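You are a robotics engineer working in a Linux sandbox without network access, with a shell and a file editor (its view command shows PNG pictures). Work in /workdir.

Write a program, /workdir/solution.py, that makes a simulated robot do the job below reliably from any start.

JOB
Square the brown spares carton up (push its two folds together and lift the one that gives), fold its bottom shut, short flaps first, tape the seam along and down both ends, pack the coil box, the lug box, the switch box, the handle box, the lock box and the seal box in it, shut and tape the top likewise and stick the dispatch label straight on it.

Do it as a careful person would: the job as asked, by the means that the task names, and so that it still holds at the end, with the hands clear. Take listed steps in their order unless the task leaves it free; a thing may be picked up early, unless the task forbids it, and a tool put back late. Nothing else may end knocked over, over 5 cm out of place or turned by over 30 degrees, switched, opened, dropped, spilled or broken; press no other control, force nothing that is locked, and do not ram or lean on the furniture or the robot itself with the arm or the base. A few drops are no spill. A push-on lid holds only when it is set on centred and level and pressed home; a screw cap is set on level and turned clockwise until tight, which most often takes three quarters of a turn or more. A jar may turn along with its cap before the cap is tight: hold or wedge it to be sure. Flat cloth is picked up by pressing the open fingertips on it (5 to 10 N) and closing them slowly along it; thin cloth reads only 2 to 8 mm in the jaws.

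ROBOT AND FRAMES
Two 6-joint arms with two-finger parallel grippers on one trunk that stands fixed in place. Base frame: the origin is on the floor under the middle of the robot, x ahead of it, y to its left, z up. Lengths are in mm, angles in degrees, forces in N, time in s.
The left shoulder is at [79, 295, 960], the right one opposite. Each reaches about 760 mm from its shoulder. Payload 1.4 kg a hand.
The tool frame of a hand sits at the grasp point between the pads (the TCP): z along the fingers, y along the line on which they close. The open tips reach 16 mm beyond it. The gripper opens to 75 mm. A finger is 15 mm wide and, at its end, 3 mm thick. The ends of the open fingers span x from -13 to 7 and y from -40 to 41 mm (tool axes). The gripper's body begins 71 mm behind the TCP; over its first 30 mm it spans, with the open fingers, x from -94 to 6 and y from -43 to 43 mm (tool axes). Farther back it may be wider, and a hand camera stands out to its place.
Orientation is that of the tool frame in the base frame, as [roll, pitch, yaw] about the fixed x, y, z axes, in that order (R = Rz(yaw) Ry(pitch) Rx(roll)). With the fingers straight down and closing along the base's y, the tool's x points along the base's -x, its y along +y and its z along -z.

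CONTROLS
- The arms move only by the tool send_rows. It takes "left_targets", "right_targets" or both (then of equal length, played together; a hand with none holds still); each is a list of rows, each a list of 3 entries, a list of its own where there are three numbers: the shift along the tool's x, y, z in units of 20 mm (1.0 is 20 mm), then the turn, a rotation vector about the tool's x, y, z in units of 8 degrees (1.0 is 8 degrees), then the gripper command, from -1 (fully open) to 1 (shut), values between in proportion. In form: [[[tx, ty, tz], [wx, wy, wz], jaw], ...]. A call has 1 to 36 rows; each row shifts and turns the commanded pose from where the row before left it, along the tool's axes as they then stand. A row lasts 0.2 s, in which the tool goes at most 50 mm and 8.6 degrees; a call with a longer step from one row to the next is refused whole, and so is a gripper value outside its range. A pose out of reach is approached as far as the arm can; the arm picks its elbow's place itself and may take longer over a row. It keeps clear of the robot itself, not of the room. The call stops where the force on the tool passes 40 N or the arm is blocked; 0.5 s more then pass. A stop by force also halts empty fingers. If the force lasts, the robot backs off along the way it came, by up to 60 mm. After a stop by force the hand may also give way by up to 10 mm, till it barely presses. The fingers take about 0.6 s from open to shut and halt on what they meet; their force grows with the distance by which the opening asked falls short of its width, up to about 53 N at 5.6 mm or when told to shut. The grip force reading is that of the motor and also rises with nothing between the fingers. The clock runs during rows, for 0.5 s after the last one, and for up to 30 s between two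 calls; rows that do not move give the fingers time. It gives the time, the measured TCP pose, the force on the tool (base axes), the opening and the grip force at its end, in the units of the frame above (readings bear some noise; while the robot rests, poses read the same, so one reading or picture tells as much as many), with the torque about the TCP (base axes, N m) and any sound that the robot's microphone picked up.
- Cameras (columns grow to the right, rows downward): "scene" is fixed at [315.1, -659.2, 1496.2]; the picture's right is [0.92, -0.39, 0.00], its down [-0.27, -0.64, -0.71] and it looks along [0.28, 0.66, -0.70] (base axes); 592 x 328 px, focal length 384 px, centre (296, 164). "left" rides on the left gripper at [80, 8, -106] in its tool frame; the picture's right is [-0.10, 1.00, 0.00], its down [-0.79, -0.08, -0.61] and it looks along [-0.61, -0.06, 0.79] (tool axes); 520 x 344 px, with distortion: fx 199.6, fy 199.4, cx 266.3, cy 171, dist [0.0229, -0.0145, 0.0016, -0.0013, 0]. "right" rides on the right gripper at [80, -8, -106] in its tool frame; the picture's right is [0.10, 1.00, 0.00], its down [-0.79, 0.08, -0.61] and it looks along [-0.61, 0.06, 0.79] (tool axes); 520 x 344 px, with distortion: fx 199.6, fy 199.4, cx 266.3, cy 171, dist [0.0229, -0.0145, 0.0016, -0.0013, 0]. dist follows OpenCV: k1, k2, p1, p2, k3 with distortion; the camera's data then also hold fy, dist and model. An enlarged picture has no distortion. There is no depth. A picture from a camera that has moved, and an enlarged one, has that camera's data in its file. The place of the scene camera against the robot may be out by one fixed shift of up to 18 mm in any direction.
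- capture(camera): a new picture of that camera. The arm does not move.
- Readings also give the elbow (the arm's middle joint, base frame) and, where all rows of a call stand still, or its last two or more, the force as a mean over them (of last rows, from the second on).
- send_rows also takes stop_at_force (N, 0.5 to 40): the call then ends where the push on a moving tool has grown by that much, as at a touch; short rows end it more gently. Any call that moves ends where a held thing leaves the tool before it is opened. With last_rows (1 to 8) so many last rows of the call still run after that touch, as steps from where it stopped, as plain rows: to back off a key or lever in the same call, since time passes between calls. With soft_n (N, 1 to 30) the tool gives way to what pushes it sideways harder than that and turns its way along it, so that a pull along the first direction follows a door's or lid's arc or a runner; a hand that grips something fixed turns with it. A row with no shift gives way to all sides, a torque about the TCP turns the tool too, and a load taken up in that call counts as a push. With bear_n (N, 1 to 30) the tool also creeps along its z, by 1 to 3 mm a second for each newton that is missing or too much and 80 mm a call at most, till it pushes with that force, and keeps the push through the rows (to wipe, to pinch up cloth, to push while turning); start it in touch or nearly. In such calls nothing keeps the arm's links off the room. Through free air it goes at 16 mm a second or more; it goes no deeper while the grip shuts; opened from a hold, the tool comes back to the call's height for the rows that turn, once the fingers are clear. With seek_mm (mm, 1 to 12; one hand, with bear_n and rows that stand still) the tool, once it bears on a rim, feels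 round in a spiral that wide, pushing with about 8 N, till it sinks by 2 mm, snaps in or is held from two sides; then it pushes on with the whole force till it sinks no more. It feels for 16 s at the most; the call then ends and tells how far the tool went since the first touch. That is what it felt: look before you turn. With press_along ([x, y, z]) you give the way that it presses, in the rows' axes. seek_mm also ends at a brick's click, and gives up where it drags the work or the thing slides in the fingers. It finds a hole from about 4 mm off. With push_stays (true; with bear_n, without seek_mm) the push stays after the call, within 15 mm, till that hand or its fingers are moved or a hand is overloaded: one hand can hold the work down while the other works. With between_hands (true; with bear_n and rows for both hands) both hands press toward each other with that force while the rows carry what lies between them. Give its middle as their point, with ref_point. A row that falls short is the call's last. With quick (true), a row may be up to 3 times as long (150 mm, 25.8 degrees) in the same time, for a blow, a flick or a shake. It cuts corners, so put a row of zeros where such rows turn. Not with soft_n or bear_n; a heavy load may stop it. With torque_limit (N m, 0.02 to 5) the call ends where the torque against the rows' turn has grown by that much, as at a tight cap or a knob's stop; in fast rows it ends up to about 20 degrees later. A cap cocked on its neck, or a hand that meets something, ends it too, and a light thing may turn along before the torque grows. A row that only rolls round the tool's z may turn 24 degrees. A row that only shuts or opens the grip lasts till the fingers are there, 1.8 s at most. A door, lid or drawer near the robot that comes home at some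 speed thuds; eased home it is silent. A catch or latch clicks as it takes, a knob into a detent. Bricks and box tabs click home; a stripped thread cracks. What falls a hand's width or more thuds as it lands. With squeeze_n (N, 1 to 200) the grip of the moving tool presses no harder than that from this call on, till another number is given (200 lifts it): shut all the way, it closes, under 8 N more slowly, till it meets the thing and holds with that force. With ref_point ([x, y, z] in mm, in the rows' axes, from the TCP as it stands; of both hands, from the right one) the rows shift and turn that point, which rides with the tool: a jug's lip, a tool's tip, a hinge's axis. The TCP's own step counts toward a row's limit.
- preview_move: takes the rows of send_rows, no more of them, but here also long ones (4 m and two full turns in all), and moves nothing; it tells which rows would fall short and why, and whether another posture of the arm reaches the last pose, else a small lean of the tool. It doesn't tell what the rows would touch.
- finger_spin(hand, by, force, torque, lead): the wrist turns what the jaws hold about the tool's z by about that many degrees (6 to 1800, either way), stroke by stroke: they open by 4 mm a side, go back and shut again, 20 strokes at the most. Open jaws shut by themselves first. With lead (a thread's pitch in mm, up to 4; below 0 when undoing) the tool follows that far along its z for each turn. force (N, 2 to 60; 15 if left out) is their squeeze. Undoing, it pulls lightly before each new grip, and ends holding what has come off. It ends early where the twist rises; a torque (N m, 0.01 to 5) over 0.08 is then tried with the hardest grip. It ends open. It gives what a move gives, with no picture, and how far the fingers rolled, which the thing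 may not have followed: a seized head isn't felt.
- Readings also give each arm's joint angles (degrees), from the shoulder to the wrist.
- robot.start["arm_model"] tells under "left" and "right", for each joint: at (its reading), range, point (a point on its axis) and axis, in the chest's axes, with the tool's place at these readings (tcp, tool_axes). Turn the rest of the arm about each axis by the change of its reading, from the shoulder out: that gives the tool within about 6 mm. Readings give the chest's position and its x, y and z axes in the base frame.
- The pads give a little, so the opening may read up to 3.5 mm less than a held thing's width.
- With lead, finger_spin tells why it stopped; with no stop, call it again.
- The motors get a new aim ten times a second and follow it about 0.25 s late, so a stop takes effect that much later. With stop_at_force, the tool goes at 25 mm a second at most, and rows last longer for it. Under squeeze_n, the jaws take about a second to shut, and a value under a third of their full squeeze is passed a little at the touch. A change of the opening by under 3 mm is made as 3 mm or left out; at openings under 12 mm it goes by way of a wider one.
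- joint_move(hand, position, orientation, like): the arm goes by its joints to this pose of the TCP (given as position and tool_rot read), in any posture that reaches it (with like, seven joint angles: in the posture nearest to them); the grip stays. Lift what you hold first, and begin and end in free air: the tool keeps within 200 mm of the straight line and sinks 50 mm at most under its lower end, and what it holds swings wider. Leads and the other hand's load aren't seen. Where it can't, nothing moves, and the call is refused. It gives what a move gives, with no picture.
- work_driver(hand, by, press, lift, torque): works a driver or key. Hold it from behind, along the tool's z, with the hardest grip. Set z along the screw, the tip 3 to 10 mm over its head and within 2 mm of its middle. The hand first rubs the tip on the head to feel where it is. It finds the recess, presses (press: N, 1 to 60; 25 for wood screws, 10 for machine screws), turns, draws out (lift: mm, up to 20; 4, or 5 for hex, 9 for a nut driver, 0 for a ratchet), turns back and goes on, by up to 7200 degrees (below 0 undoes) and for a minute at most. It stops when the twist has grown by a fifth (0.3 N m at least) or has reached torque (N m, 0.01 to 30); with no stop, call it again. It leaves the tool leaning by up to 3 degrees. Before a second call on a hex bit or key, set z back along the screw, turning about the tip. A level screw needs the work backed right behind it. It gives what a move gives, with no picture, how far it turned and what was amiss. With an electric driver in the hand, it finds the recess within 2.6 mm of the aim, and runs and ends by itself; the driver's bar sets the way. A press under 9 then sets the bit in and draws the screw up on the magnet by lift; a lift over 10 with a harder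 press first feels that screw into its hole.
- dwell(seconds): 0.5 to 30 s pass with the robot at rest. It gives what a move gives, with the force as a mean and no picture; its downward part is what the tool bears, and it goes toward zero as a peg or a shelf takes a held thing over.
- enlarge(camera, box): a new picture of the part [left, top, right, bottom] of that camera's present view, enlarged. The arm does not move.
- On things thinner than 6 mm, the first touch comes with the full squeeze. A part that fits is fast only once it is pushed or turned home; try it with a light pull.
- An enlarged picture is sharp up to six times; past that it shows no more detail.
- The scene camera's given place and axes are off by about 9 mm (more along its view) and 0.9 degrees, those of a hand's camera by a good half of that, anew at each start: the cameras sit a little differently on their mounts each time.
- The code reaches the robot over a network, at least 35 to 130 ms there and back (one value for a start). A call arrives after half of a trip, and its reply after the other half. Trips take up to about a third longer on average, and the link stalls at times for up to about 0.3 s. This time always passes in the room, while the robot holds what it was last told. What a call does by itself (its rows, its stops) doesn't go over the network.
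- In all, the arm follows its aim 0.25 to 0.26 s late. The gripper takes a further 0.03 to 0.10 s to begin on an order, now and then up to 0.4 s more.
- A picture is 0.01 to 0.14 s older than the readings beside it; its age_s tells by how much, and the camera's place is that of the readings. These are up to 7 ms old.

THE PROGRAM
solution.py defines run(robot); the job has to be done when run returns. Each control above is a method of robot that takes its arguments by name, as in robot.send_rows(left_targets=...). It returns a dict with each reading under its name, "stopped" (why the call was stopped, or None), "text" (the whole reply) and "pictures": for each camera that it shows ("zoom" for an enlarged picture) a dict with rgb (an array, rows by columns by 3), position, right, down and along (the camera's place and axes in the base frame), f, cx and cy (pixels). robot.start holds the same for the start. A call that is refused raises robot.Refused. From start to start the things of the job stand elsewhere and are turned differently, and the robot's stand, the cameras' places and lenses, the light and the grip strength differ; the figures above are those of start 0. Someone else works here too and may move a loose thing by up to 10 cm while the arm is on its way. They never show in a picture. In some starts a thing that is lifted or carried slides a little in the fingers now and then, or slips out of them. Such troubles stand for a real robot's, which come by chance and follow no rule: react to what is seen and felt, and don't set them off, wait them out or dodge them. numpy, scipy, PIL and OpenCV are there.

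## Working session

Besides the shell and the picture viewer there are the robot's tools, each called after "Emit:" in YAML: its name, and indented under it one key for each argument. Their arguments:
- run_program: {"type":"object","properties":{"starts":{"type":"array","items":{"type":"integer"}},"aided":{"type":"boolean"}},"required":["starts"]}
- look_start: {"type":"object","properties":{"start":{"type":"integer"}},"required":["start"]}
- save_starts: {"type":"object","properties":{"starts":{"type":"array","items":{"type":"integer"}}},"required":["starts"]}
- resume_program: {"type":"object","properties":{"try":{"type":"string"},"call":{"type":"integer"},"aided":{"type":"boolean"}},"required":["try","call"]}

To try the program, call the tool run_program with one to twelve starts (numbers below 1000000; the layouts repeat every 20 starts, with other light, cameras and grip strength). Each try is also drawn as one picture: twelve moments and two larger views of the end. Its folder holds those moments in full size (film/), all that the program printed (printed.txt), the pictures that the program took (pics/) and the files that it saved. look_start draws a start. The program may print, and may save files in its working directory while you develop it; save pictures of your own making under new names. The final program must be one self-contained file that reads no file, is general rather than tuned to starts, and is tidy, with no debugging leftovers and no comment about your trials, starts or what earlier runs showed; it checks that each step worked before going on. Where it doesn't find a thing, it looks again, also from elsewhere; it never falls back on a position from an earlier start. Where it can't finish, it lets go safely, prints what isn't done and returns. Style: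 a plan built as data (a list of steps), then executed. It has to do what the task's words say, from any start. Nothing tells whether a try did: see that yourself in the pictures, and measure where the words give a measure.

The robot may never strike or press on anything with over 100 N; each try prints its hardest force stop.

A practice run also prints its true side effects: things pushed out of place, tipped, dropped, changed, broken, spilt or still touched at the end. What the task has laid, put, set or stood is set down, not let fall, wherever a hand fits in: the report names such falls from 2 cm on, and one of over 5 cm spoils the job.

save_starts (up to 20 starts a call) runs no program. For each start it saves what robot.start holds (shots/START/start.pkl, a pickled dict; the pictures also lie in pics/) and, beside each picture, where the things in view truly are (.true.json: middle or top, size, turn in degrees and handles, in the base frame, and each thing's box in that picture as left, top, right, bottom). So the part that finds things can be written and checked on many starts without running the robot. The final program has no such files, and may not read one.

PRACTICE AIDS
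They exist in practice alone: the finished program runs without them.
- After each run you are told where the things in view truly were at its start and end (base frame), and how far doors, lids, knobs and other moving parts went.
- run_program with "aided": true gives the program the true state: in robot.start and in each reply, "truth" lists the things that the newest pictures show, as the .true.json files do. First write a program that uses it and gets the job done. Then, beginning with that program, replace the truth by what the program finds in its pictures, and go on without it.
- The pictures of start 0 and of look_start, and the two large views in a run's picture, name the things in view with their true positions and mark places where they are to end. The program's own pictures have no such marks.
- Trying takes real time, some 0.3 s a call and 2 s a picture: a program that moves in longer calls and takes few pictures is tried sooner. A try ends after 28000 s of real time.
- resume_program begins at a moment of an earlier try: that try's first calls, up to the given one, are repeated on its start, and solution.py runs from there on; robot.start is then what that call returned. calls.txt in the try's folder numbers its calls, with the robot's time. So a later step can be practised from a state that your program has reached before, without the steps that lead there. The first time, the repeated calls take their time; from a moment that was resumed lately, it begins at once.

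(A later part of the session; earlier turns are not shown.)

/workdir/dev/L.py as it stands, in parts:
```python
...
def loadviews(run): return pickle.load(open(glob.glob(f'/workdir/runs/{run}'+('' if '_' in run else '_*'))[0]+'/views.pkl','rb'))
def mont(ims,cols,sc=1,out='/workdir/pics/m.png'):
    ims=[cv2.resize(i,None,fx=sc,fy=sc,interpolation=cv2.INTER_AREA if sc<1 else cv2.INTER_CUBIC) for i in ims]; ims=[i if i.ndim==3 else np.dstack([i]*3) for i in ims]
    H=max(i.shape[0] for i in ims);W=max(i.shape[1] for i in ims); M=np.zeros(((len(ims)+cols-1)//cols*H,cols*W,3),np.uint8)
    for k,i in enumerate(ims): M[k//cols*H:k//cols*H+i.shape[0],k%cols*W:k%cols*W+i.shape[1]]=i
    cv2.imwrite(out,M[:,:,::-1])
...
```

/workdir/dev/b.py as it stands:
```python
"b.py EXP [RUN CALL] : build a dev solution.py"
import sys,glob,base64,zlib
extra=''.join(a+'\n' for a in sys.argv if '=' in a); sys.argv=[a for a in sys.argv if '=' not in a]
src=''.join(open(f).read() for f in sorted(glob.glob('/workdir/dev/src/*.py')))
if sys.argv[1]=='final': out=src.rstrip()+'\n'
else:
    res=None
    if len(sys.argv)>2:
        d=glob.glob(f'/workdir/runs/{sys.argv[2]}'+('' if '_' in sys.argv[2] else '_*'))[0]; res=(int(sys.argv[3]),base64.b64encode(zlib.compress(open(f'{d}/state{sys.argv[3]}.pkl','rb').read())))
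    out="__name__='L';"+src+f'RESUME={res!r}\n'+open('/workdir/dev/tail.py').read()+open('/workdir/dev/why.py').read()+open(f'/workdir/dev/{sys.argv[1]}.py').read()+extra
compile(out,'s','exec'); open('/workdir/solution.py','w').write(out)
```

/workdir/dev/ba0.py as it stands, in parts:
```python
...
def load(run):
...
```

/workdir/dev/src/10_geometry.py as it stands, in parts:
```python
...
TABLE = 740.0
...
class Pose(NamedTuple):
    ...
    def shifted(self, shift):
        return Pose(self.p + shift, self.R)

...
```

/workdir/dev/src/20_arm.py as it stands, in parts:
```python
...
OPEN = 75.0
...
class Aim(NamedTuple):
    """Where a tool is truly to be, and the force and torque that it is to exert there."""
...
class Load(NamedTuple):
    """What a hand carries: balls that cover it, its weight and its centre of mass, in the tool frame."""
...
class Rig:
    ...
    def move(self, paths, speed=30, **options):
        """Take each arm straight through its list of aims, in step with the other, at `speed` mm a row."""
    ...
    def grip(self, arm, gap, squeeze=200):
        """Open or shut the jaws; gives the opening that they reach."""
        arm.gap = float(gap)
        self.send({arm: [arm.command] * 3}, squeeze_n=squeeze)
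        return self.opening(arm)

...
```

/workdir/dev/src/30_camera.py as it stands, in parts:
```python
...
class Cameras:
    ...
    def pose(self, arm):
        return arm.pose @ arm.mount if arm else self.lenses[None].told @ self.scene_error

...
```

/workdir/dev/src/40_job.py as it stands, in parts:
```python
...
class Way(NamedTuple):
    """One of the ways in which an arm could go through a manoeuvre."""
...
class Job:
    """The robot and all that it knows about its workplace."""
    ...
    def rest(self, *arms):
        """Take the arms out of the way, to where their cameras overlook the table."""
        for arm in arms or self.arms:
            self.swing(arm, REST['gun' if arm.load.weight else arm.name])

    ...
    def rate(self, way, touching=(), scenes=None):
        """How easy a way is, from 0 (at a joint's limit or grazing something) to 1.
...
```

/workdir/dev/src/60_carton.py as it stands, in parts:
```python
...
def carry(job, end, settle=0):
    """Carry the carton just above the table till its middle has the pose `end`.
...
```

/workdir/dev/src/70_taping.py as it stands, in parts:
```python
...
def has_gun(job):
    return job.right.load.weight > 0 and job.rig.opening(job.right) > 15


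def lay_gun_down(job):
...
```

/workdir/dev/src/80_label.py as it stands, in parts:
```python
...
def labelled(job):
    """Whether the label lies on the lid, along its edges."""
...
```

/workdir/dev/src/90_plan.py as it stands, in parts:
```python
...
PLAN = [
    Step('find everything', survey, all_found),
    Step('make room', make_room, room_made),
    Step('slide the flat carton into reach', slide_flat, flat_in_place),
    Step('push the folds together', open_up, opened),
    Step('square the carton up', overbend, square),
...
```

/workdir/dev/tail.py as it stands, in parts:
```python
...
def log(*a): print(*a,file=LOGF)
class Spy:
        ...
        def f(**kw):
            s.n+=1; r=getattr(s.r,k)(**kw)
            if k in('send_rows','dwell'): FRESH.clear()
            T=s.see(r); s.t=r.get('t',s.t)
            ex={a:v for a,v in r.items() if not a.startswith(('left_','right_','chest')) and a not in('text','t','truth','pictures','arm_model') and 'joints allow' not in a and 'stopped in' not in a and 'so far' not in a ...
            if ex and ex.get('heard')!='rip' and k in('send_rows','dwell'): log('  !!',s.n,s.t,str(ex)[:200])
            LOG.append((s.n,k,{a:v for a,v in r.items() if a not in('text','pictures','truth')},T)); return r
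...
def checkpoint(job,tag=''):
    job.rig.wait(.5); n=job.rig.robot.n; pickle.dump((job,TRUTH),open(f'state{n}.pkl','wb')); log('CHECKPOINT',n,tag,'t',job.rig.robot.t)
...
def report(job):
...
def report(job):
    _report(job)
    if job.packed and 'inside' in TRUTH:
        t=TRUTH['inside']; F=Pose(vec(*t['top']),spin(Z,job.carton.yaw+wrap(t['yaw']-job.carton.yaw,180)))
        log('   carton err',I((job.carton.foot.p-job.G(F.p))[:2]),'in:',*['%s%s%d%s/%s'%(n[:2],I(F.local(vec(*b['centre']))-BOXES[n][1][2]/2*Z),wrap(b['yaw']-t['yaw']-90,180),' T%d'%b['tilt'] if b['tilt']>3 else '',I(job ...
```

Emit:
resume_program:
  try: "059_start0"
  call: 886
  aided: true

```text
start 0: the program ran to its end; ended at 1580 s after 88 calls; force stops 0; side effects: none; picture: runs/063_start0/film.png
truly, at the start (base frame, mm): brown spares carton middle [493.0, -65.0, 742.0], turned -75.0 degrees; coil box middle [620.0, 199.0, 759.0], turned -93.0 degrees; brown spares carton inside top [450.0, -76.0, 818.0], turned -75.0 degrees; lug box middle [615.0, 103.0, 757.0], turned 108.0 degrees; switch box middle [524.0, 132.0, 755.0], turned -177.0 degrees; handle box middle [436.0, 208.0, 754.0], turned -80.0 degrees; lock box middle [573.0, 320.0, 753.0], turned -13.0 degrees; seal box middle [492.0, 302.0, 752.0], turned -3.0 degrees; dispatch label middle [725.0, 154.0, 815.0], turned -79.0 degrees; brown spares carton front bottom flap middle [407.0, -88.0, 742.0], turned to 0.0 degrees (shut 90.0, open 0.0); brown spares carton left bottom flap middle [402.0, -53.0, 748.0], turned to 0.0 degrees (shut 90.0, open 0.0); brown spares carton back bottom flap middle [445.0, -233.0, 751.0], turned to 0.0 degrees (shut 90.0, open 0.0); brown spares carton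 left wall middle [484.0, -31.0, 748.0], turned to 2.0 degrees (shut 90.0, open 0.0); brown spares carton back wall middle [531.0, -210.0, 751.0], turned to 178.0 degrees (shut 90.0, open 0.0); brown spares carton left top flap middle [567.0, -10.0, 748.0], turned to 0.0 degrees (shut 90.0, open 0.0); brown spares carton front top flap middle [579.0, -43.0, 742.0], turned to 0.0 degrees (shut 90.0, open 0.0)
truly, at the end (base frame, mm): brown spares carton middle [485.0, -71.0, 792.0], turned -43.0 degrees; dispatch label middle [454.0, -100.0, 845.0], turned -132.0 degrees; brown spares carton back top flap middle [405.0, -154.0, 843.0], turned to 90.3 degrees (shut 90.0, open 0.0); brown spares carton back wall middle [379.0, -182.0, 792.0], turned to 89.4 degrees (shut 90.0, open 0.0); brown spares carton left top flap middle [378.0, -76.0, 839.0], turned to 90.0 degrees (shut 90.0, open 0.0); brown spares carton right top flap middle [486.0, -177.0, 839.0], turned to 90.0 degrees (shut 90.0, open 0.0); brown spares carton left wall middle [351.0, -50.0, 792.0], turned to 90.6 degrees (shut 90.0, open 0.0); brown spares carton front top flap middle [459.0, -99.0, 843.0], turned to 90.2 degrees (shut 90.0, open 0.0); brown spares carton right wall middle [514.0, -203.0, 792.0], turned to 90.6 degrees (shut 90.0, open 0.0)
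truly, parts that move: brown spares carton front bottom flap turns from 90 (shut) to 0 (open) degrees: 0 at the start, 0 to 0 on the way, 0 at the end; brown spares carton left bottom flap turns from 90 (shut) to 0 (open) degrees: 0 at the start, 0 to 0 on the way, 0 at the end; brown spares carton back bottom flap turns from 90 (shut) to 0 (open) degrees: 0 at the start, 0 to 90 on the way, 90 at the end; brown spares carton left wall turns from 90 (shut) to 0 (open) degrees: 2 at the start, 2 to 90.6 on the way, 90.6 at the end; brown spares carton back wall turns from 90 (shut) to 0 (open) degrees: 178 at the start, 89.4 to 178 on the way, 89.4 at the end; brown spares carton left top flap turns from 90 (shut) to 0 (open) degrees: 0 at the start, 0 to 90 on the way, 90 at the end; brown spares carton front top flap turns from 90 (shut) to 0 (open) degrees: 0 at the start, 0 to 90.3 on the way, 90.2 at the end; brown spares carton right wall turns from 90 (shut) to 0 (open) degrees: 90.6 at the start, 90.6 to 90.6 on the way, 90.6 at the end
```

```bash
cd /workdir/dev; N=100 W=125 ./lg | grep -v 'carton err' | sed 's/ bt=.*//' | tail -n +10
```

```text
   ok True cpu 0
CHECKPOINT 902 take the label t 1475.6
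== 36 lay it on the carton 0
    move #903 l(423,-74,950) e(0,0,1) F(1,-2,0) g0 r(223,-301,1097) e(0,-1,2) F(1,0,1) g61
    move #904 l(422,-75,950) e(-2,-1,1) F(1,0,0) g0 r(223,-301,1097) e(0,-1,2) F(0,0,0) g61
    move #905 l(422,-76,920) e(-3,-4,7) F(0,0,0) g0 r(223,-301,1097) e(0,-1,2) F(0,0,1) g61
    move #906 l(415,-67,900) e(-3,-4,7) F(0,0,0) g0 r(223,-301,1097) e(0,-1,2) F(1,-1,1) g61
    move #907 l(411,-62,882) e(-2,-5,6) F(0,-1,0) g0 r(223,-301,1097) e(0,-1,2) F(0,0,0) g61
    move #908 l(408,-59,865) e(-2,-5,8) F(-1,0,1) g0 r(223,-301,1097) e(0,-1,2) F(1,-1,0) g61
    move #910 l(408,-59,865) e(-2,-5,8) F(1,-1,0) g0 r(477,-129,907) e(0,1,0) F(1,0,0) g0
    move #911 l(408,-59,865) e(-2,-5,8) F(1,-1,0) g0 r(474,-130,860) e(-2,0,-2) F(1,1,10) g0
    move #913 l(374,-34,923) e(-4,-3,-1) F(-1,0,-1) g14 r(474,-130,859) e(-3,0,-2) F(1,0,9) g0
    move #914 l(374,-34,923) e(-4,-3,-1) F(0,-2,-1) g14 r(476,-130,901) e(0,0,-6) F(-1,-1,0) g0
   label (-2,34,0) 0.75 0.9784307357239745
   seen (423,-126,-43) corner 90  (90,90,90,90) | true bb=90
   ok True cpu 1
CHECKPOINT 923 lay it on the carton t 1506.7
== 37 rub it down 0
    move #925 l(280,211,1076) e(-1,-5,-4) F(0,0,0) g14 r(416,-218,898) e(-3,-1,-3) F(-1,1,0) g0
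    move #926 l(280,211,1076) e(-1,-5,-4) F(0,0,0) g14 r(420,-217,903) e(1,1,1) F(0,0,1) g0
    move #927 l(280,211,1076) e(-1,-5,-4) F(0,0,1) g14 r(420,-219,902) e(1,-1,0) F(1,1,1) g0
    move #928 l(280,211,1076) e(-1,-5,-4) F(1,0,0) g14 r(417,-219,854) e(-1,-1,-3) F(0,0,13) g0
    move #930 l(479,-137,896) e(0,-3,0) F(1,0,0) g0 r(417,-218,854) e(-1,0,-3) F(0,0,14) g0
    move #931 l(479,-134,891) e(0,0,-4) F(1,0,0) g0 r(417,-218,854) e(-1,0,-3) F(0,0,13) g0
    move #932 l(480,-133,895) e(1,0,-1) F(-1,0,0) g0 r(417,-218,854) e(-1,0,-3) F(0,1,13) g0
    move #933 l(480,-134,866) e(1,-1,6) F(1,-1,0) g0 r(417,-218,854) e(-1,0,-3) F(1,0,13) g0
    move #934 l(479,-135,863) e(-1,-1,2) F(0,-2,9) g0 r(417,-218,854) e(-1,0,-3) F(1,0,13) g0
    move #935 l(470,-125,863) e(7,-8,2) F(3,-4,6) g0 r(417,-218,854) e(-1,0,-3) F(1,0,15) g0
    move #936 l(449,-105,862) e(7,-8,2) F(3,-4,5) g0 r(417,-218,854) e(-1,0,-3) F(1,0,15) g0
    move #937 l(432,-88,862) e(8,-8,2) F(2,-2,6) g0 r(417,-218,854) e(-1,0,-3) F(-1,1,14) g0
    move #938 l(415,-70,862) e(10,-7,2) F(4,-4,5) g0 r(417,-218,854) e(-1,0,-3) F(0,0,14) g0
    move #939 l(396,-55,862) e(8,-6,2) F(3,-2,3) g0 r(417,-218,854) e(-1,0,-3) F(0,0,13) g0
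    move #940 l(398,-56,891) e(0,0,-4) F(1,-1,0) g0 r(417,-218,854) e(-1,0,-3) F(1,0,14) g0
    move #942 l(480,-137,897) e(0,-3,1) F(3,-2,0) g28 r(417,-218,854) e(-1,0,-3) F(0,0,14) g0
    move #943 l(480,-134,894) e(1,0,-2) F(1,-1,-1) g28 r(417,-218,854) e(-1,0,-3) F(0,0,14) g0
    move #944 l(479,-132,892) e(0,1,-3) F(-1,1,-1) g28 r(417,-218,854) e(-1,0,-3) F(0,-1,13) g0
    move #945 l(479,-134,865) e(0,0,5) F(0,0,0) g28 r(417,-218,854) e(-1,0,-3) F(0,0,13) g0
    move #946 l(478,-135,862) e(-2,-2,2) F(-2,1,9) g28 r(417,-218,854) e(-1,0,-3) F(0,0,15) g0
    move #947 l(471,-125,862) e(7,-8,2) F(3,-4,6) g28 r(417,-218,854) e(-1,0,-3) F(0,1,14) g0
    move #948 l(449,-104,862) e(7,-8,2) F(3,-2,6) g28 r(417,-218,854) e(-1,0,-3) F(0,0,15) g0
    move #949 l(430,-87,862) e(6,-7,2) F(4,-4,4) g28 r(417,-218,854) e(-1,0,-3) F(1,1,14) g0
    move #950 l(414,-71,862) e(6,-7,2) F(3,-2,5) g28 r(417,-218,854) e(-1,0,-3) F(0,0,15) g0
    move #951 l(396,-56,861) e(5,-7,1) F(3,-4,4) g28 r(417,-218,854) e(-1,0,-3) F(1,1,14) g0
    move #952 l(396,-54,889) e(-1,2,-6) F(0,0,0) g28 r(417,-218,854) e(-1,0,-3) F(0,0,13) g0
    move #954 l(480,-135,888) e(0,-2,-7) F(0,2,0) g58 r(417,-218,854) e(-1,0,-3) F(-1,0,12) g0
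    move #955 l(480,-135,897) e(0,-1,2) F(0,0,0) g58 r(417,-218,854) e(-1,0,-3) F(-1,0,14) g0
    move #956 l(480,-134,899) e(1,-1,4) F(2,-3,0) g58 r(417,-218,854) e(-1,0,-3) F(1,-1,13) g0
    move #957 l(480,-135,875) e(0,-1,15) F(1,-1,0) g58 r(417,-218,854) e(-1,0,-3) F(0,1,14) g0
    move #958 l(475,-131,862) e(-4,2,2) F(-1,1,8) g58 r(417,-218,854) e(-1,0,-3) F(0,-1,13) g0
    move #959 l(470,-127,863) e(4,-7,3) F(2,-4,5) g58 r(417,-218,854) e(-1,0,-3) F(1,0,14) g0
    move #960 l(448,-105,863) e(3,-7,2) F(4,-4,5) g58 r(417,-218,854) e(-1,0,-3) F(-1,0,13) g0
    move #961 l(428,-85,863) e(1,-5,3) F(4,-4,6) g58 r(417,-218,854) e(-1,0,-3) F(0,0,12) g0
    move #962 l(414,-71,863) e(2,-5,2) F(3,-4,5) g58 r(417,-218,854) e(-1,0,-3) F(0,-1,14) g0
    move #963 l(397,-54,862) e(2,-3,2) F(4,-3,6) g58 r(417,-218,854) e(-1,0,-3) F(1,1,13) g0
    move #964 l(395,-52,895) e(-2,4,0) F(0,0,-1) g58 r(417,-218,854) e(-1,0,-3) F(1,1,14) g0
    move #965 l(395,-53,895) e(-3,3,0) F(1,0,0) g58 r(420,-216,898) e(1,1,-3) F(0,-1,0) g0
   label (-3,34,0) 1.25 0.9782852792844229
   seen (423,-126,-43) corner 90  (90,90,90,90) | true
   ok True cpu 1
CHECKPOINT 974 rub it down t 1579.6
```

```bash
cd /workdir/dev; cat > x_.py <<'E'
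from L import *
V,T,j=loadviews('063'); print(T['dispatch label'],[ (v.n,v.arm and v.arm.name) for v in V])
S=[v for v in V if v.n in (920,921,922,971,972,973)]
mont([v.rgb for v in S],3,.7)
E
python3 x_.py
```

```text
{'name': 'dispatch label', 'centre': [454.0, -100.0, 845.0], 'size': [76.0, 114.0, 0.0], 'yaw': -132.0, 'tilt': 0, 'foot_top_z': [844.0, 845.0]} [(888, None), (889, 'left'), (890, 'right'), (900, None), (901, 'right'), (917, None), (918, 'left'), (919, 'right'), (920, None), (921, 'left'), (922, 'right'), (968, None), (969, 'left'), (970, 'right'), (971, None), (972, 'left'), (973, 'right')]
```

View /workdir/pics/m.png

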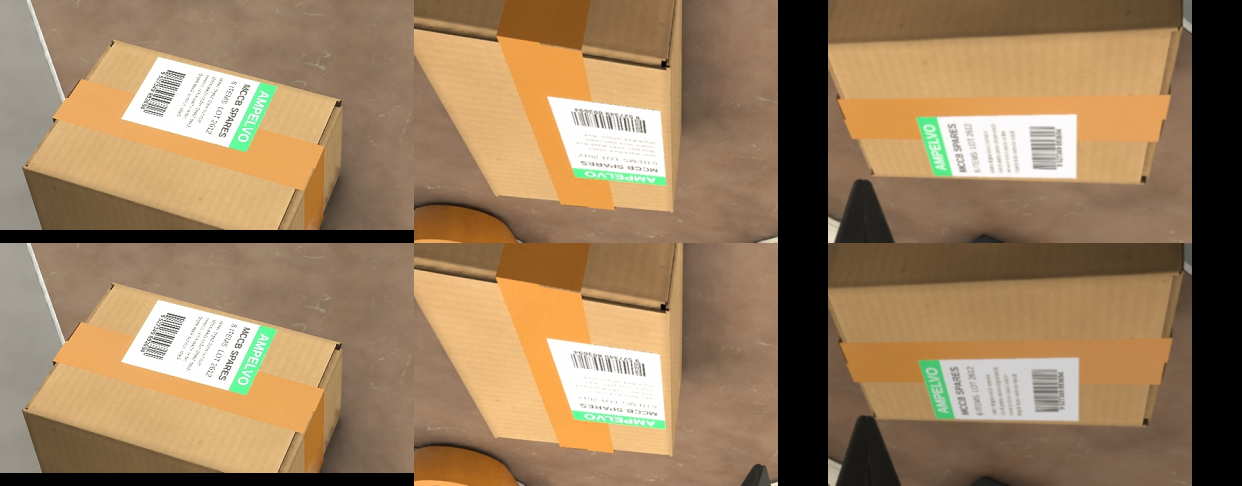

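```bash
cd /workdir/dev; cat src/50_boxes.py src/75_packing.py
```

```text
# ------------------------------------------------------------------------------------------------------- boxes

BOX_SQUEEZE = 12


def note_boxes(job, views, names=BOXES):
    """Bring the places of the boxes on the table up to date."""
    cells = np.stack([MAP_X, MAP_Y, np.full_like(MAP_X, TABLE + 20), np.zeros_like(MAP_X)], axis=-1)[:, :, None]
    fixtures = [block for name in ('gun', 'feeder', 'card') if name in job.things for block in job.things[name].blocks()]
    region = (clearance(cells, fixtures) > 15) & (MAP_X > job.edge) & (MAP_X < job.things['card'].x)
    region &= (MAP_Y < job.left_end) & (MAP_Y > job.gun_place.y + 150)
    for name in names:
        box = None if name in job.packed else find_box(views, name, region, screen=job.carton.hull)
        job.things.pop(name, None)
        if box:
            job.things[name] = box


def grasps(arm, box, leans=(0, 10, 20, 30, 40, 50, 60), tilts=(0, -8, 8, -16, 16)):
    """Ways to come down on a box, best with the first lean; their note is the width that the jaws will meet."""
    for quarter, lean, tilt, play in itertools.product(range(4), leans, tilts, (22, 13)):
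        width, heading = box.size[1 - quarter % 2], box.yaw + 90 * quarter
        if width + play <= OPEN:
            R = fingers(heading, lean) @ spin(X, tilt)
            point = box.foot(spin(Z, 90 * quarter) @ (-min(lean, 40) / 5, 0, max(box.size[2] - 12, 16)))
            grasp = Aim.at(point, R, part=TIP - 9 * Z)
            cost = 0.3 * abs(lean - leans[0]) / np.ptp(leans) + abs(tilt) / 25 + 0.3 * (play < 20) + 0.2 * (width > min(box.size[:2]))
            yield Way(arm, [grasp.shifted(50 * Z - 20 * R[:, 2]), grasp], width + play, cost, width)


def locate_box(job, name):
    """Look for a box on the table: where it was, then everywhere, then from other sides."""
    if name in job.things:
        note_boxes(job, job.look(job.things[name], 130), [name])
    for q in SURVEY[[7, 0, 4, 6]]:
        if name in job.things:
            return job.things[name]
        job.rest(job.right)
        job.swing(job.left, mirrored(job.left, q))
        note_boxes(job, [job.cameras.take(camera) for camera in (None, *job.arms)], [name])
    raise Trouble(f'the {name} box is not in view')


def pick_box(job, name, ways_to):
    """Take a box up in the best of the ways that `ways_to` gives; gives the way and the box's foot in the tool frame."""
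    for _ in range(4):
        planned = job.things[name]
        way = needed(job.choose(ways_to(planned), [name]), f'take the {name} box')
        job.begin(way)
        box = locate_box(job, name)
        box = replace(box, yaw=planned.yaw + wrap(box.yaw - planned.yaw, 180))
        if box.size == planned.size and box.is_near(planned, 12, 10) and way.arm.is_at(way.aims[0]):
            break
    else:
        raise Trouble(f'the {name} box does not stay in place')
    arm, (above, grasp) = way.arm, (Aim(box.foot @ planned.foot.inverse() @ aim.pose) for aim in way.aims)
    job.rig.move({arm: [above, above.towards(grasp, 0.6)]})
    job.rig.settle(arm)
    job.rig.move({arm: [grasp]}, 12)
    if not -5 < job.rig.grip(arm, 0, BOX_SQUEEZE) - way.note < 9:
        job.rig.grip(arm, way.gap)
        raise Trouble(f'the jaws missed the {name} box')
    tool = arm.pose
    level = Pose(grasp.pose.p, tool.R @ spin(X, atan(tool.R[2, 1], -tool.R[2, 2])))
    held = level.inverse() @ box.foot
    corners = held(np.stack(grid((-0.27, 0.27), (-0.3, 0.3), [0.5]), axis=-1) * box.size)
    arm.load = Load(tuple((*corner, box.size[2] / 2 + 2) for corner in corners))
    del job.things[name]
    job.rig.move({arm: [above]}, 20)
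    return way, box, held


def put_box(job, way):
    """Set the held box down at the last aim of a way, let go and draw back along it."""
    arm, down = way.arm, way.aims[-1]
    job.begin(way)
    job.rig.move({arm: way.aims[1:-1] + [down.shifted(12 * Z)]}, 18)
    job.rig.settle(arm)
    job.rig.move({arm: [down._replace(force=-1.0 * Z)]}, 8)
    if job.rig.opening(arm) < 15:
        raise Trouble('the box has slipped out of the jaws')
    job.rig.grip(arm, way.gap)
    arm.load = Load()
    job.rig.move({arm: way.aims[-2::-1]}, 20)


def free_spots(job, box, towards, keep_out=()):
    """Places for a box with room for the fingers around it, those near a point first."""
    x, y = grid(np.arange(job.edge + 50, job.edge + 330, 20), np.arange(-120, job.left_end - 50, 20))
    balls = np.stack([x, y, np.full_like(x, TABLE + 15), np.full_like(x, norm(vec(*box.size[:2])) / 2)], axis=-1)[:, None]
    free = clearance(balls, job.obstacles()) > 22
    if keep_out:
        free &= clearance(balls, keep_out) > 5
    return sorted(zip(x[free], y[free]), key=lambda spot: norm(vec(*spot) - towards))


def move_box(job, name, towards, keep_out=(), ways_on=None):
    """Move a box to a free spot near a point, from where it can be taken on in one of the ways `ways_on` gives."""
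    taken, box, held = pick_box(job, name, lambda box: [way for arm in job.arms for way in grasps(arm, box)])

    def way_to(spot):
        down = Aim(spot.foot @ held.inverse())
        return taken._replace(aims=[down.shifted(55 * Z), down], cost=norm(vec(spot.x, spot.y) - towards) / 300, note=spot)

    ways = []
    for x, y in free_spots(job, box, towards, keep_out):
        for way in (way_to(box.moved_to(x, y, box.yaw + turn)) for turn in range(-180, 180, 15)):
            if job.rate(way) > 0:
                ways.append(way._replace(cost=way.cost + (1 - job.merit(ways_on(way.note)) if ways_on else 0)))
        if any(way.cost < norm(vec(x, y) - towards) / 300 + 0.25 for way in ways):
            break
    way = job.choose(way for way in ways if way.cost < 9) or way_to(box)
    put_box(job, way)
    job.things[name] = way.note
    job.rest(way.arm)
    if way.note is box:
        raise Trouble(f'there is no free place for the {name} box')


def boxes_in_the_way(job):
    return sorted((name for name in BOXES if job.things[name].room(work_zone(job)) < 0), key=lambda name: job.things[name].x)


def work_zone(job):
    """The room that the carton and the left hand need."""
    x, y = job.site
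    flat, goal = job.carton.foot, job.flat_place.foot
    sweep = [Block(flat.towards(goal, share), vec(190, 132, 100)) for share in (0.25, 0.5, 0.75, 1)]
    return sweep + [Block.between((0, y - 300, TABLE), (x + 150, y + 170, TABLE + 99)),
                    Block.between((0, y, TABLE), (x + 115, y + 255, TABLE + 99))]


def make_room(job):
    for name in boxes_in_the_way(job):
        move_box(job, name, vec(job.edge + 60, 200), work_zone(job))


def room_made(job):
    job.rest()
    note_boxes(job, [job.cameras.take(camera) for camera in (None, *job.arms)])
    for name in BOXES.keys() - job.things.keys():
        locate_box(job, name)
    return not boxes_in_the_way(job)


# ----------------------------------------------------------------------------------------------------- packing

FLOOR = 6.0


class Slot(NamedTuple):
    """A box's place in the carton, the hand that reaches it, and how that hand has to lean to fit in."""
    along: float
    across: float
    hand: str
    lean: float


SLOTS = {'coil': Slot(0, -33, 'right', 0), 'lug': Slot(7, 33, 'right', -2),
         'switch': Slot(-77, -31, 'right', 36), 'handle': Slot(-71, 31, 'right', 34),
         'lock': Slot(78, -31, 'left', 37), 'seal': Slot(80, 31, 'left', 37)}
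# Height above a slot, shift towards the seam, shift backward for each degree of lean, and share of any extra lean.
DESCENT = ((190, 15, 1.5, 1), (140, 15, 0.25, 1), (95, 15, 0.25, 0.8), (48, 15, 0.25, 0.4), (40, 4, 0.1, 0), (0, 0, 0, 0))


def packing_ways(job, slot, box, held):
    """Ways to take a held box down the middle of the carton and aside to its slot."""
    arm, foot, side = getattr(job, slot.hand), job.carton.foot, np.sign(slot.across)
    place = box.moved_to(slot.along, slot.across, 90)
    floor = max([FLOOR] + [other.raised + other.size[2] for other in job.packed.values() if place.overlap(other) > 0.1])
    R = foot.R @ spin(X, 6 * side) @ fingers(90 - 90 * arm.side, slot.lean)
    corners = (Pose(R=R) @ held @ box.foot.inverse())(box.solids()[0])
    down = Pose(foot((slot.along, slot.across, floor)) - (*corners.mean(axis=0)[:2], corners[:, 2].min()), R)
    for lean in np.linspace(slot.lean, 38, 4):
        aims = [Aim(down.shifted(foot.R @ (-arm.side * back * slot.lean, -side * inward, height))
                    @ Pose(-90 * Z, spin(Y, share * (slot.lean - lean))) @ Pose(90 * Z))
                for height, inward, back, share in DESCENT]
        yield Way(arm, aims, job.rig.opening(arm) + 11, lean / 100, replace(place, raised=floor))


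def pack(job, name):
    slot = SLOTS[name]
    arm = getattr(job, slot.hand)

    def ways_to(box):
        return [way for way in grasps(arm, box, slot.lean + vec(0, 6, -6, 12)) if way.note == min(box.size[:2])]

    if job.merit(ways_to(locate_box(job, name)), [name]) < 0.45:
        move_box(job, name, vec(job.edge + 60, job.carton.y + 200), ways_on=ways_to)
    _, box, held = pick_box(job, name, ways_to)
    way = needed(job.choose(packing_ways(job, slot, box, held), ['carton'], []), f'put the {name} box in')
    put_box(job, way)
    job.packed[name] = way.note


def look_inside(job):
    """Bring the list of the boxes in the carton up to date."""
    carton, arm = job.carton, job.right
    ways = [Way(arm, [Aim.at(carton.foot((90, -15, 305)), carton.foot.R @ fingers(180 + toe, lean), part=arm.mount.p)],
                cost=lean / 20) for lean in (-12, -4) for toe in (0, 15)]
    job.begin(needed(job.choose(ways), 'look into the carton'))
    views = [job.cameras.take(arm)]
    cells = carton.foot.local(np.stack([MAP_X, MAP_Y, np.full_like(MAP_X, TABLE)], axis=-1))
    inside = (abs(cells[..., :2]) < (LENGTH / 2, WIDTH / 2)).all(axis=-1)
    for name in BOXES.keys() - job.things.keys():
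        box = find_box(views, name, inside, job.packed[name].raised if name in job.packed else FLOOR)
        job.packed.pop(name, None)
        if box:
            job.packed[name] = box.moved_to(*carton.foot.local(box.foot.p)[:2], box.yaw - carton.yaw)


def packed(job, name):
    see_carton(job)
    look_inside(job)
    job.rest()
    return name in job.packed
```

```bash
cd /workdir/dev; cat >> src/90_plan.py <<'E'
def back_off(job):
    """After a fault, let go of what is not being carried and draw the hands back."""
    for arm in job.arms:
        opening = job.rig.opening(arm)
        if opening < 12 and not job.held_label:
            arm.load = Load()
        if not arm.load.balls and opening > arm.gap + 2:
            job.rig.grip(arm, min(opening + 20, OPEN))
    paths = {}
    for arm in job.arms:
        here = Aim(arm.pose)
        away = here.shifted(35 * Z - 35 * here.pose.R[:, 2])
        if here.pose.p[2] < TABLE + 280 and job.rate(Way(arm, [away], arm.gap), job.things, []) > 0:
            paths[arm] = [here, away]
    if paths:
        job.rig.move(paths, 10)


def empty_hands(job):
    """Set down whatever the hands still carry."""
    if has_gun(job):
        lay_gun_down(job)
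    job.rest()


def guarded(job, action, *args):
    """Gives what an action gives; where it fails, tells why and backs off."""
    for call in (lambda: action(job, *args), lambda: back_off(job)):
        try:
            return call()
        except (Trouble, job.rig.robot.Refused) as trouble:
            print(f'Trouble: {trouble}')
    return None


def perform(job, step):
    """Repeat a step until its check passes or its tries are used up."""
    for job.attempt in range(step.tries):
        guarded(job, step.act, *step.args)
        if guarded(job, step.done, *step.args):
            return True
    return False


def run(robot):
    job = Job(robot)
    for number, step in enumerate(PLAN):
        if not perform(job, step):
            guarded(job, empty_hands)
            print('Not done: ' + '; '.join(left.name for left in PLAN[number:]))
            return
    print('Done: the carton is packed, taped and labelled.')
E
cat > go.py <<'E'
STOP=99
FROM=None
TRIES=3
_print=print
def print(*a): log('   PRINT',*a)
def _logged(f,tag):
    def g(job,*a):
        t=time.process_time()
        if tag=='act': log('==',job.step,PLAN[job.step].name,'AGAIN %d'%job.attempt if job.attempt else '','#%d'%job.rig.robot.n)
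        try: r=f(job,*a)
        except Exception as e: log('   EXC',tag,repr(e)[:150],'#%d'%job.rig.robot.n,[f.name for f in traceback.extract_tb(e.__traceback__) if len(f.name)>1]); raise
        if tag=='done' and 'carton' in job.things: report(job)
        if tag=='done' and not r: log('   NOT OK')
        return r
    return g
def experiment(job):
    job.step=getattr(job,'step',0) if FROM is None else FROM; t0=time.time()
    while job.step<min(STOP,len(PLAN)):
        s=PLAN[job.step]
        if not perform(job,s._replace(act=_logged(s.act,'act'),done=_logged(s.done,'done'),tries=min(TRIES,s.tries))): _print('FAILED',job.step,s.name); log('FAILED'); return
        job.step+=1; checkpoint(job)
    log('FINISHED real %d s'%(time.time()-t0))
E
cat > sm <<'E'
#!/bin/bash
# only the unusual lines of a run's logs
n=$(ls /workdir/runs | tail -1 | cut -c1-3); for r in ${@:-$n}; do for d in /workdir/runs/${r}*; do echo "# $(basename $d)"; awk '/^==/{h=$0; if($0~/AGAIN/){print h; h=""}; next} /EXC|NOT OK|NO WAY|FAILED|FINISHED|Error|MOVED|off|File|!!/{ if($0~/!!/ && $0~/^[^{]*\{.heard.: .(snap|rip|, )*.\}$/) next; if(h!="")print h; h=""; if($0~/NOT OK/)print s; print} /seen/{s=$0}' $d/log.txt | cut -c1-${W:-190} | tail -${N:-25}; done; done
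E
chmod +x sm; python3 b.py go
```

```text
(no output)
```

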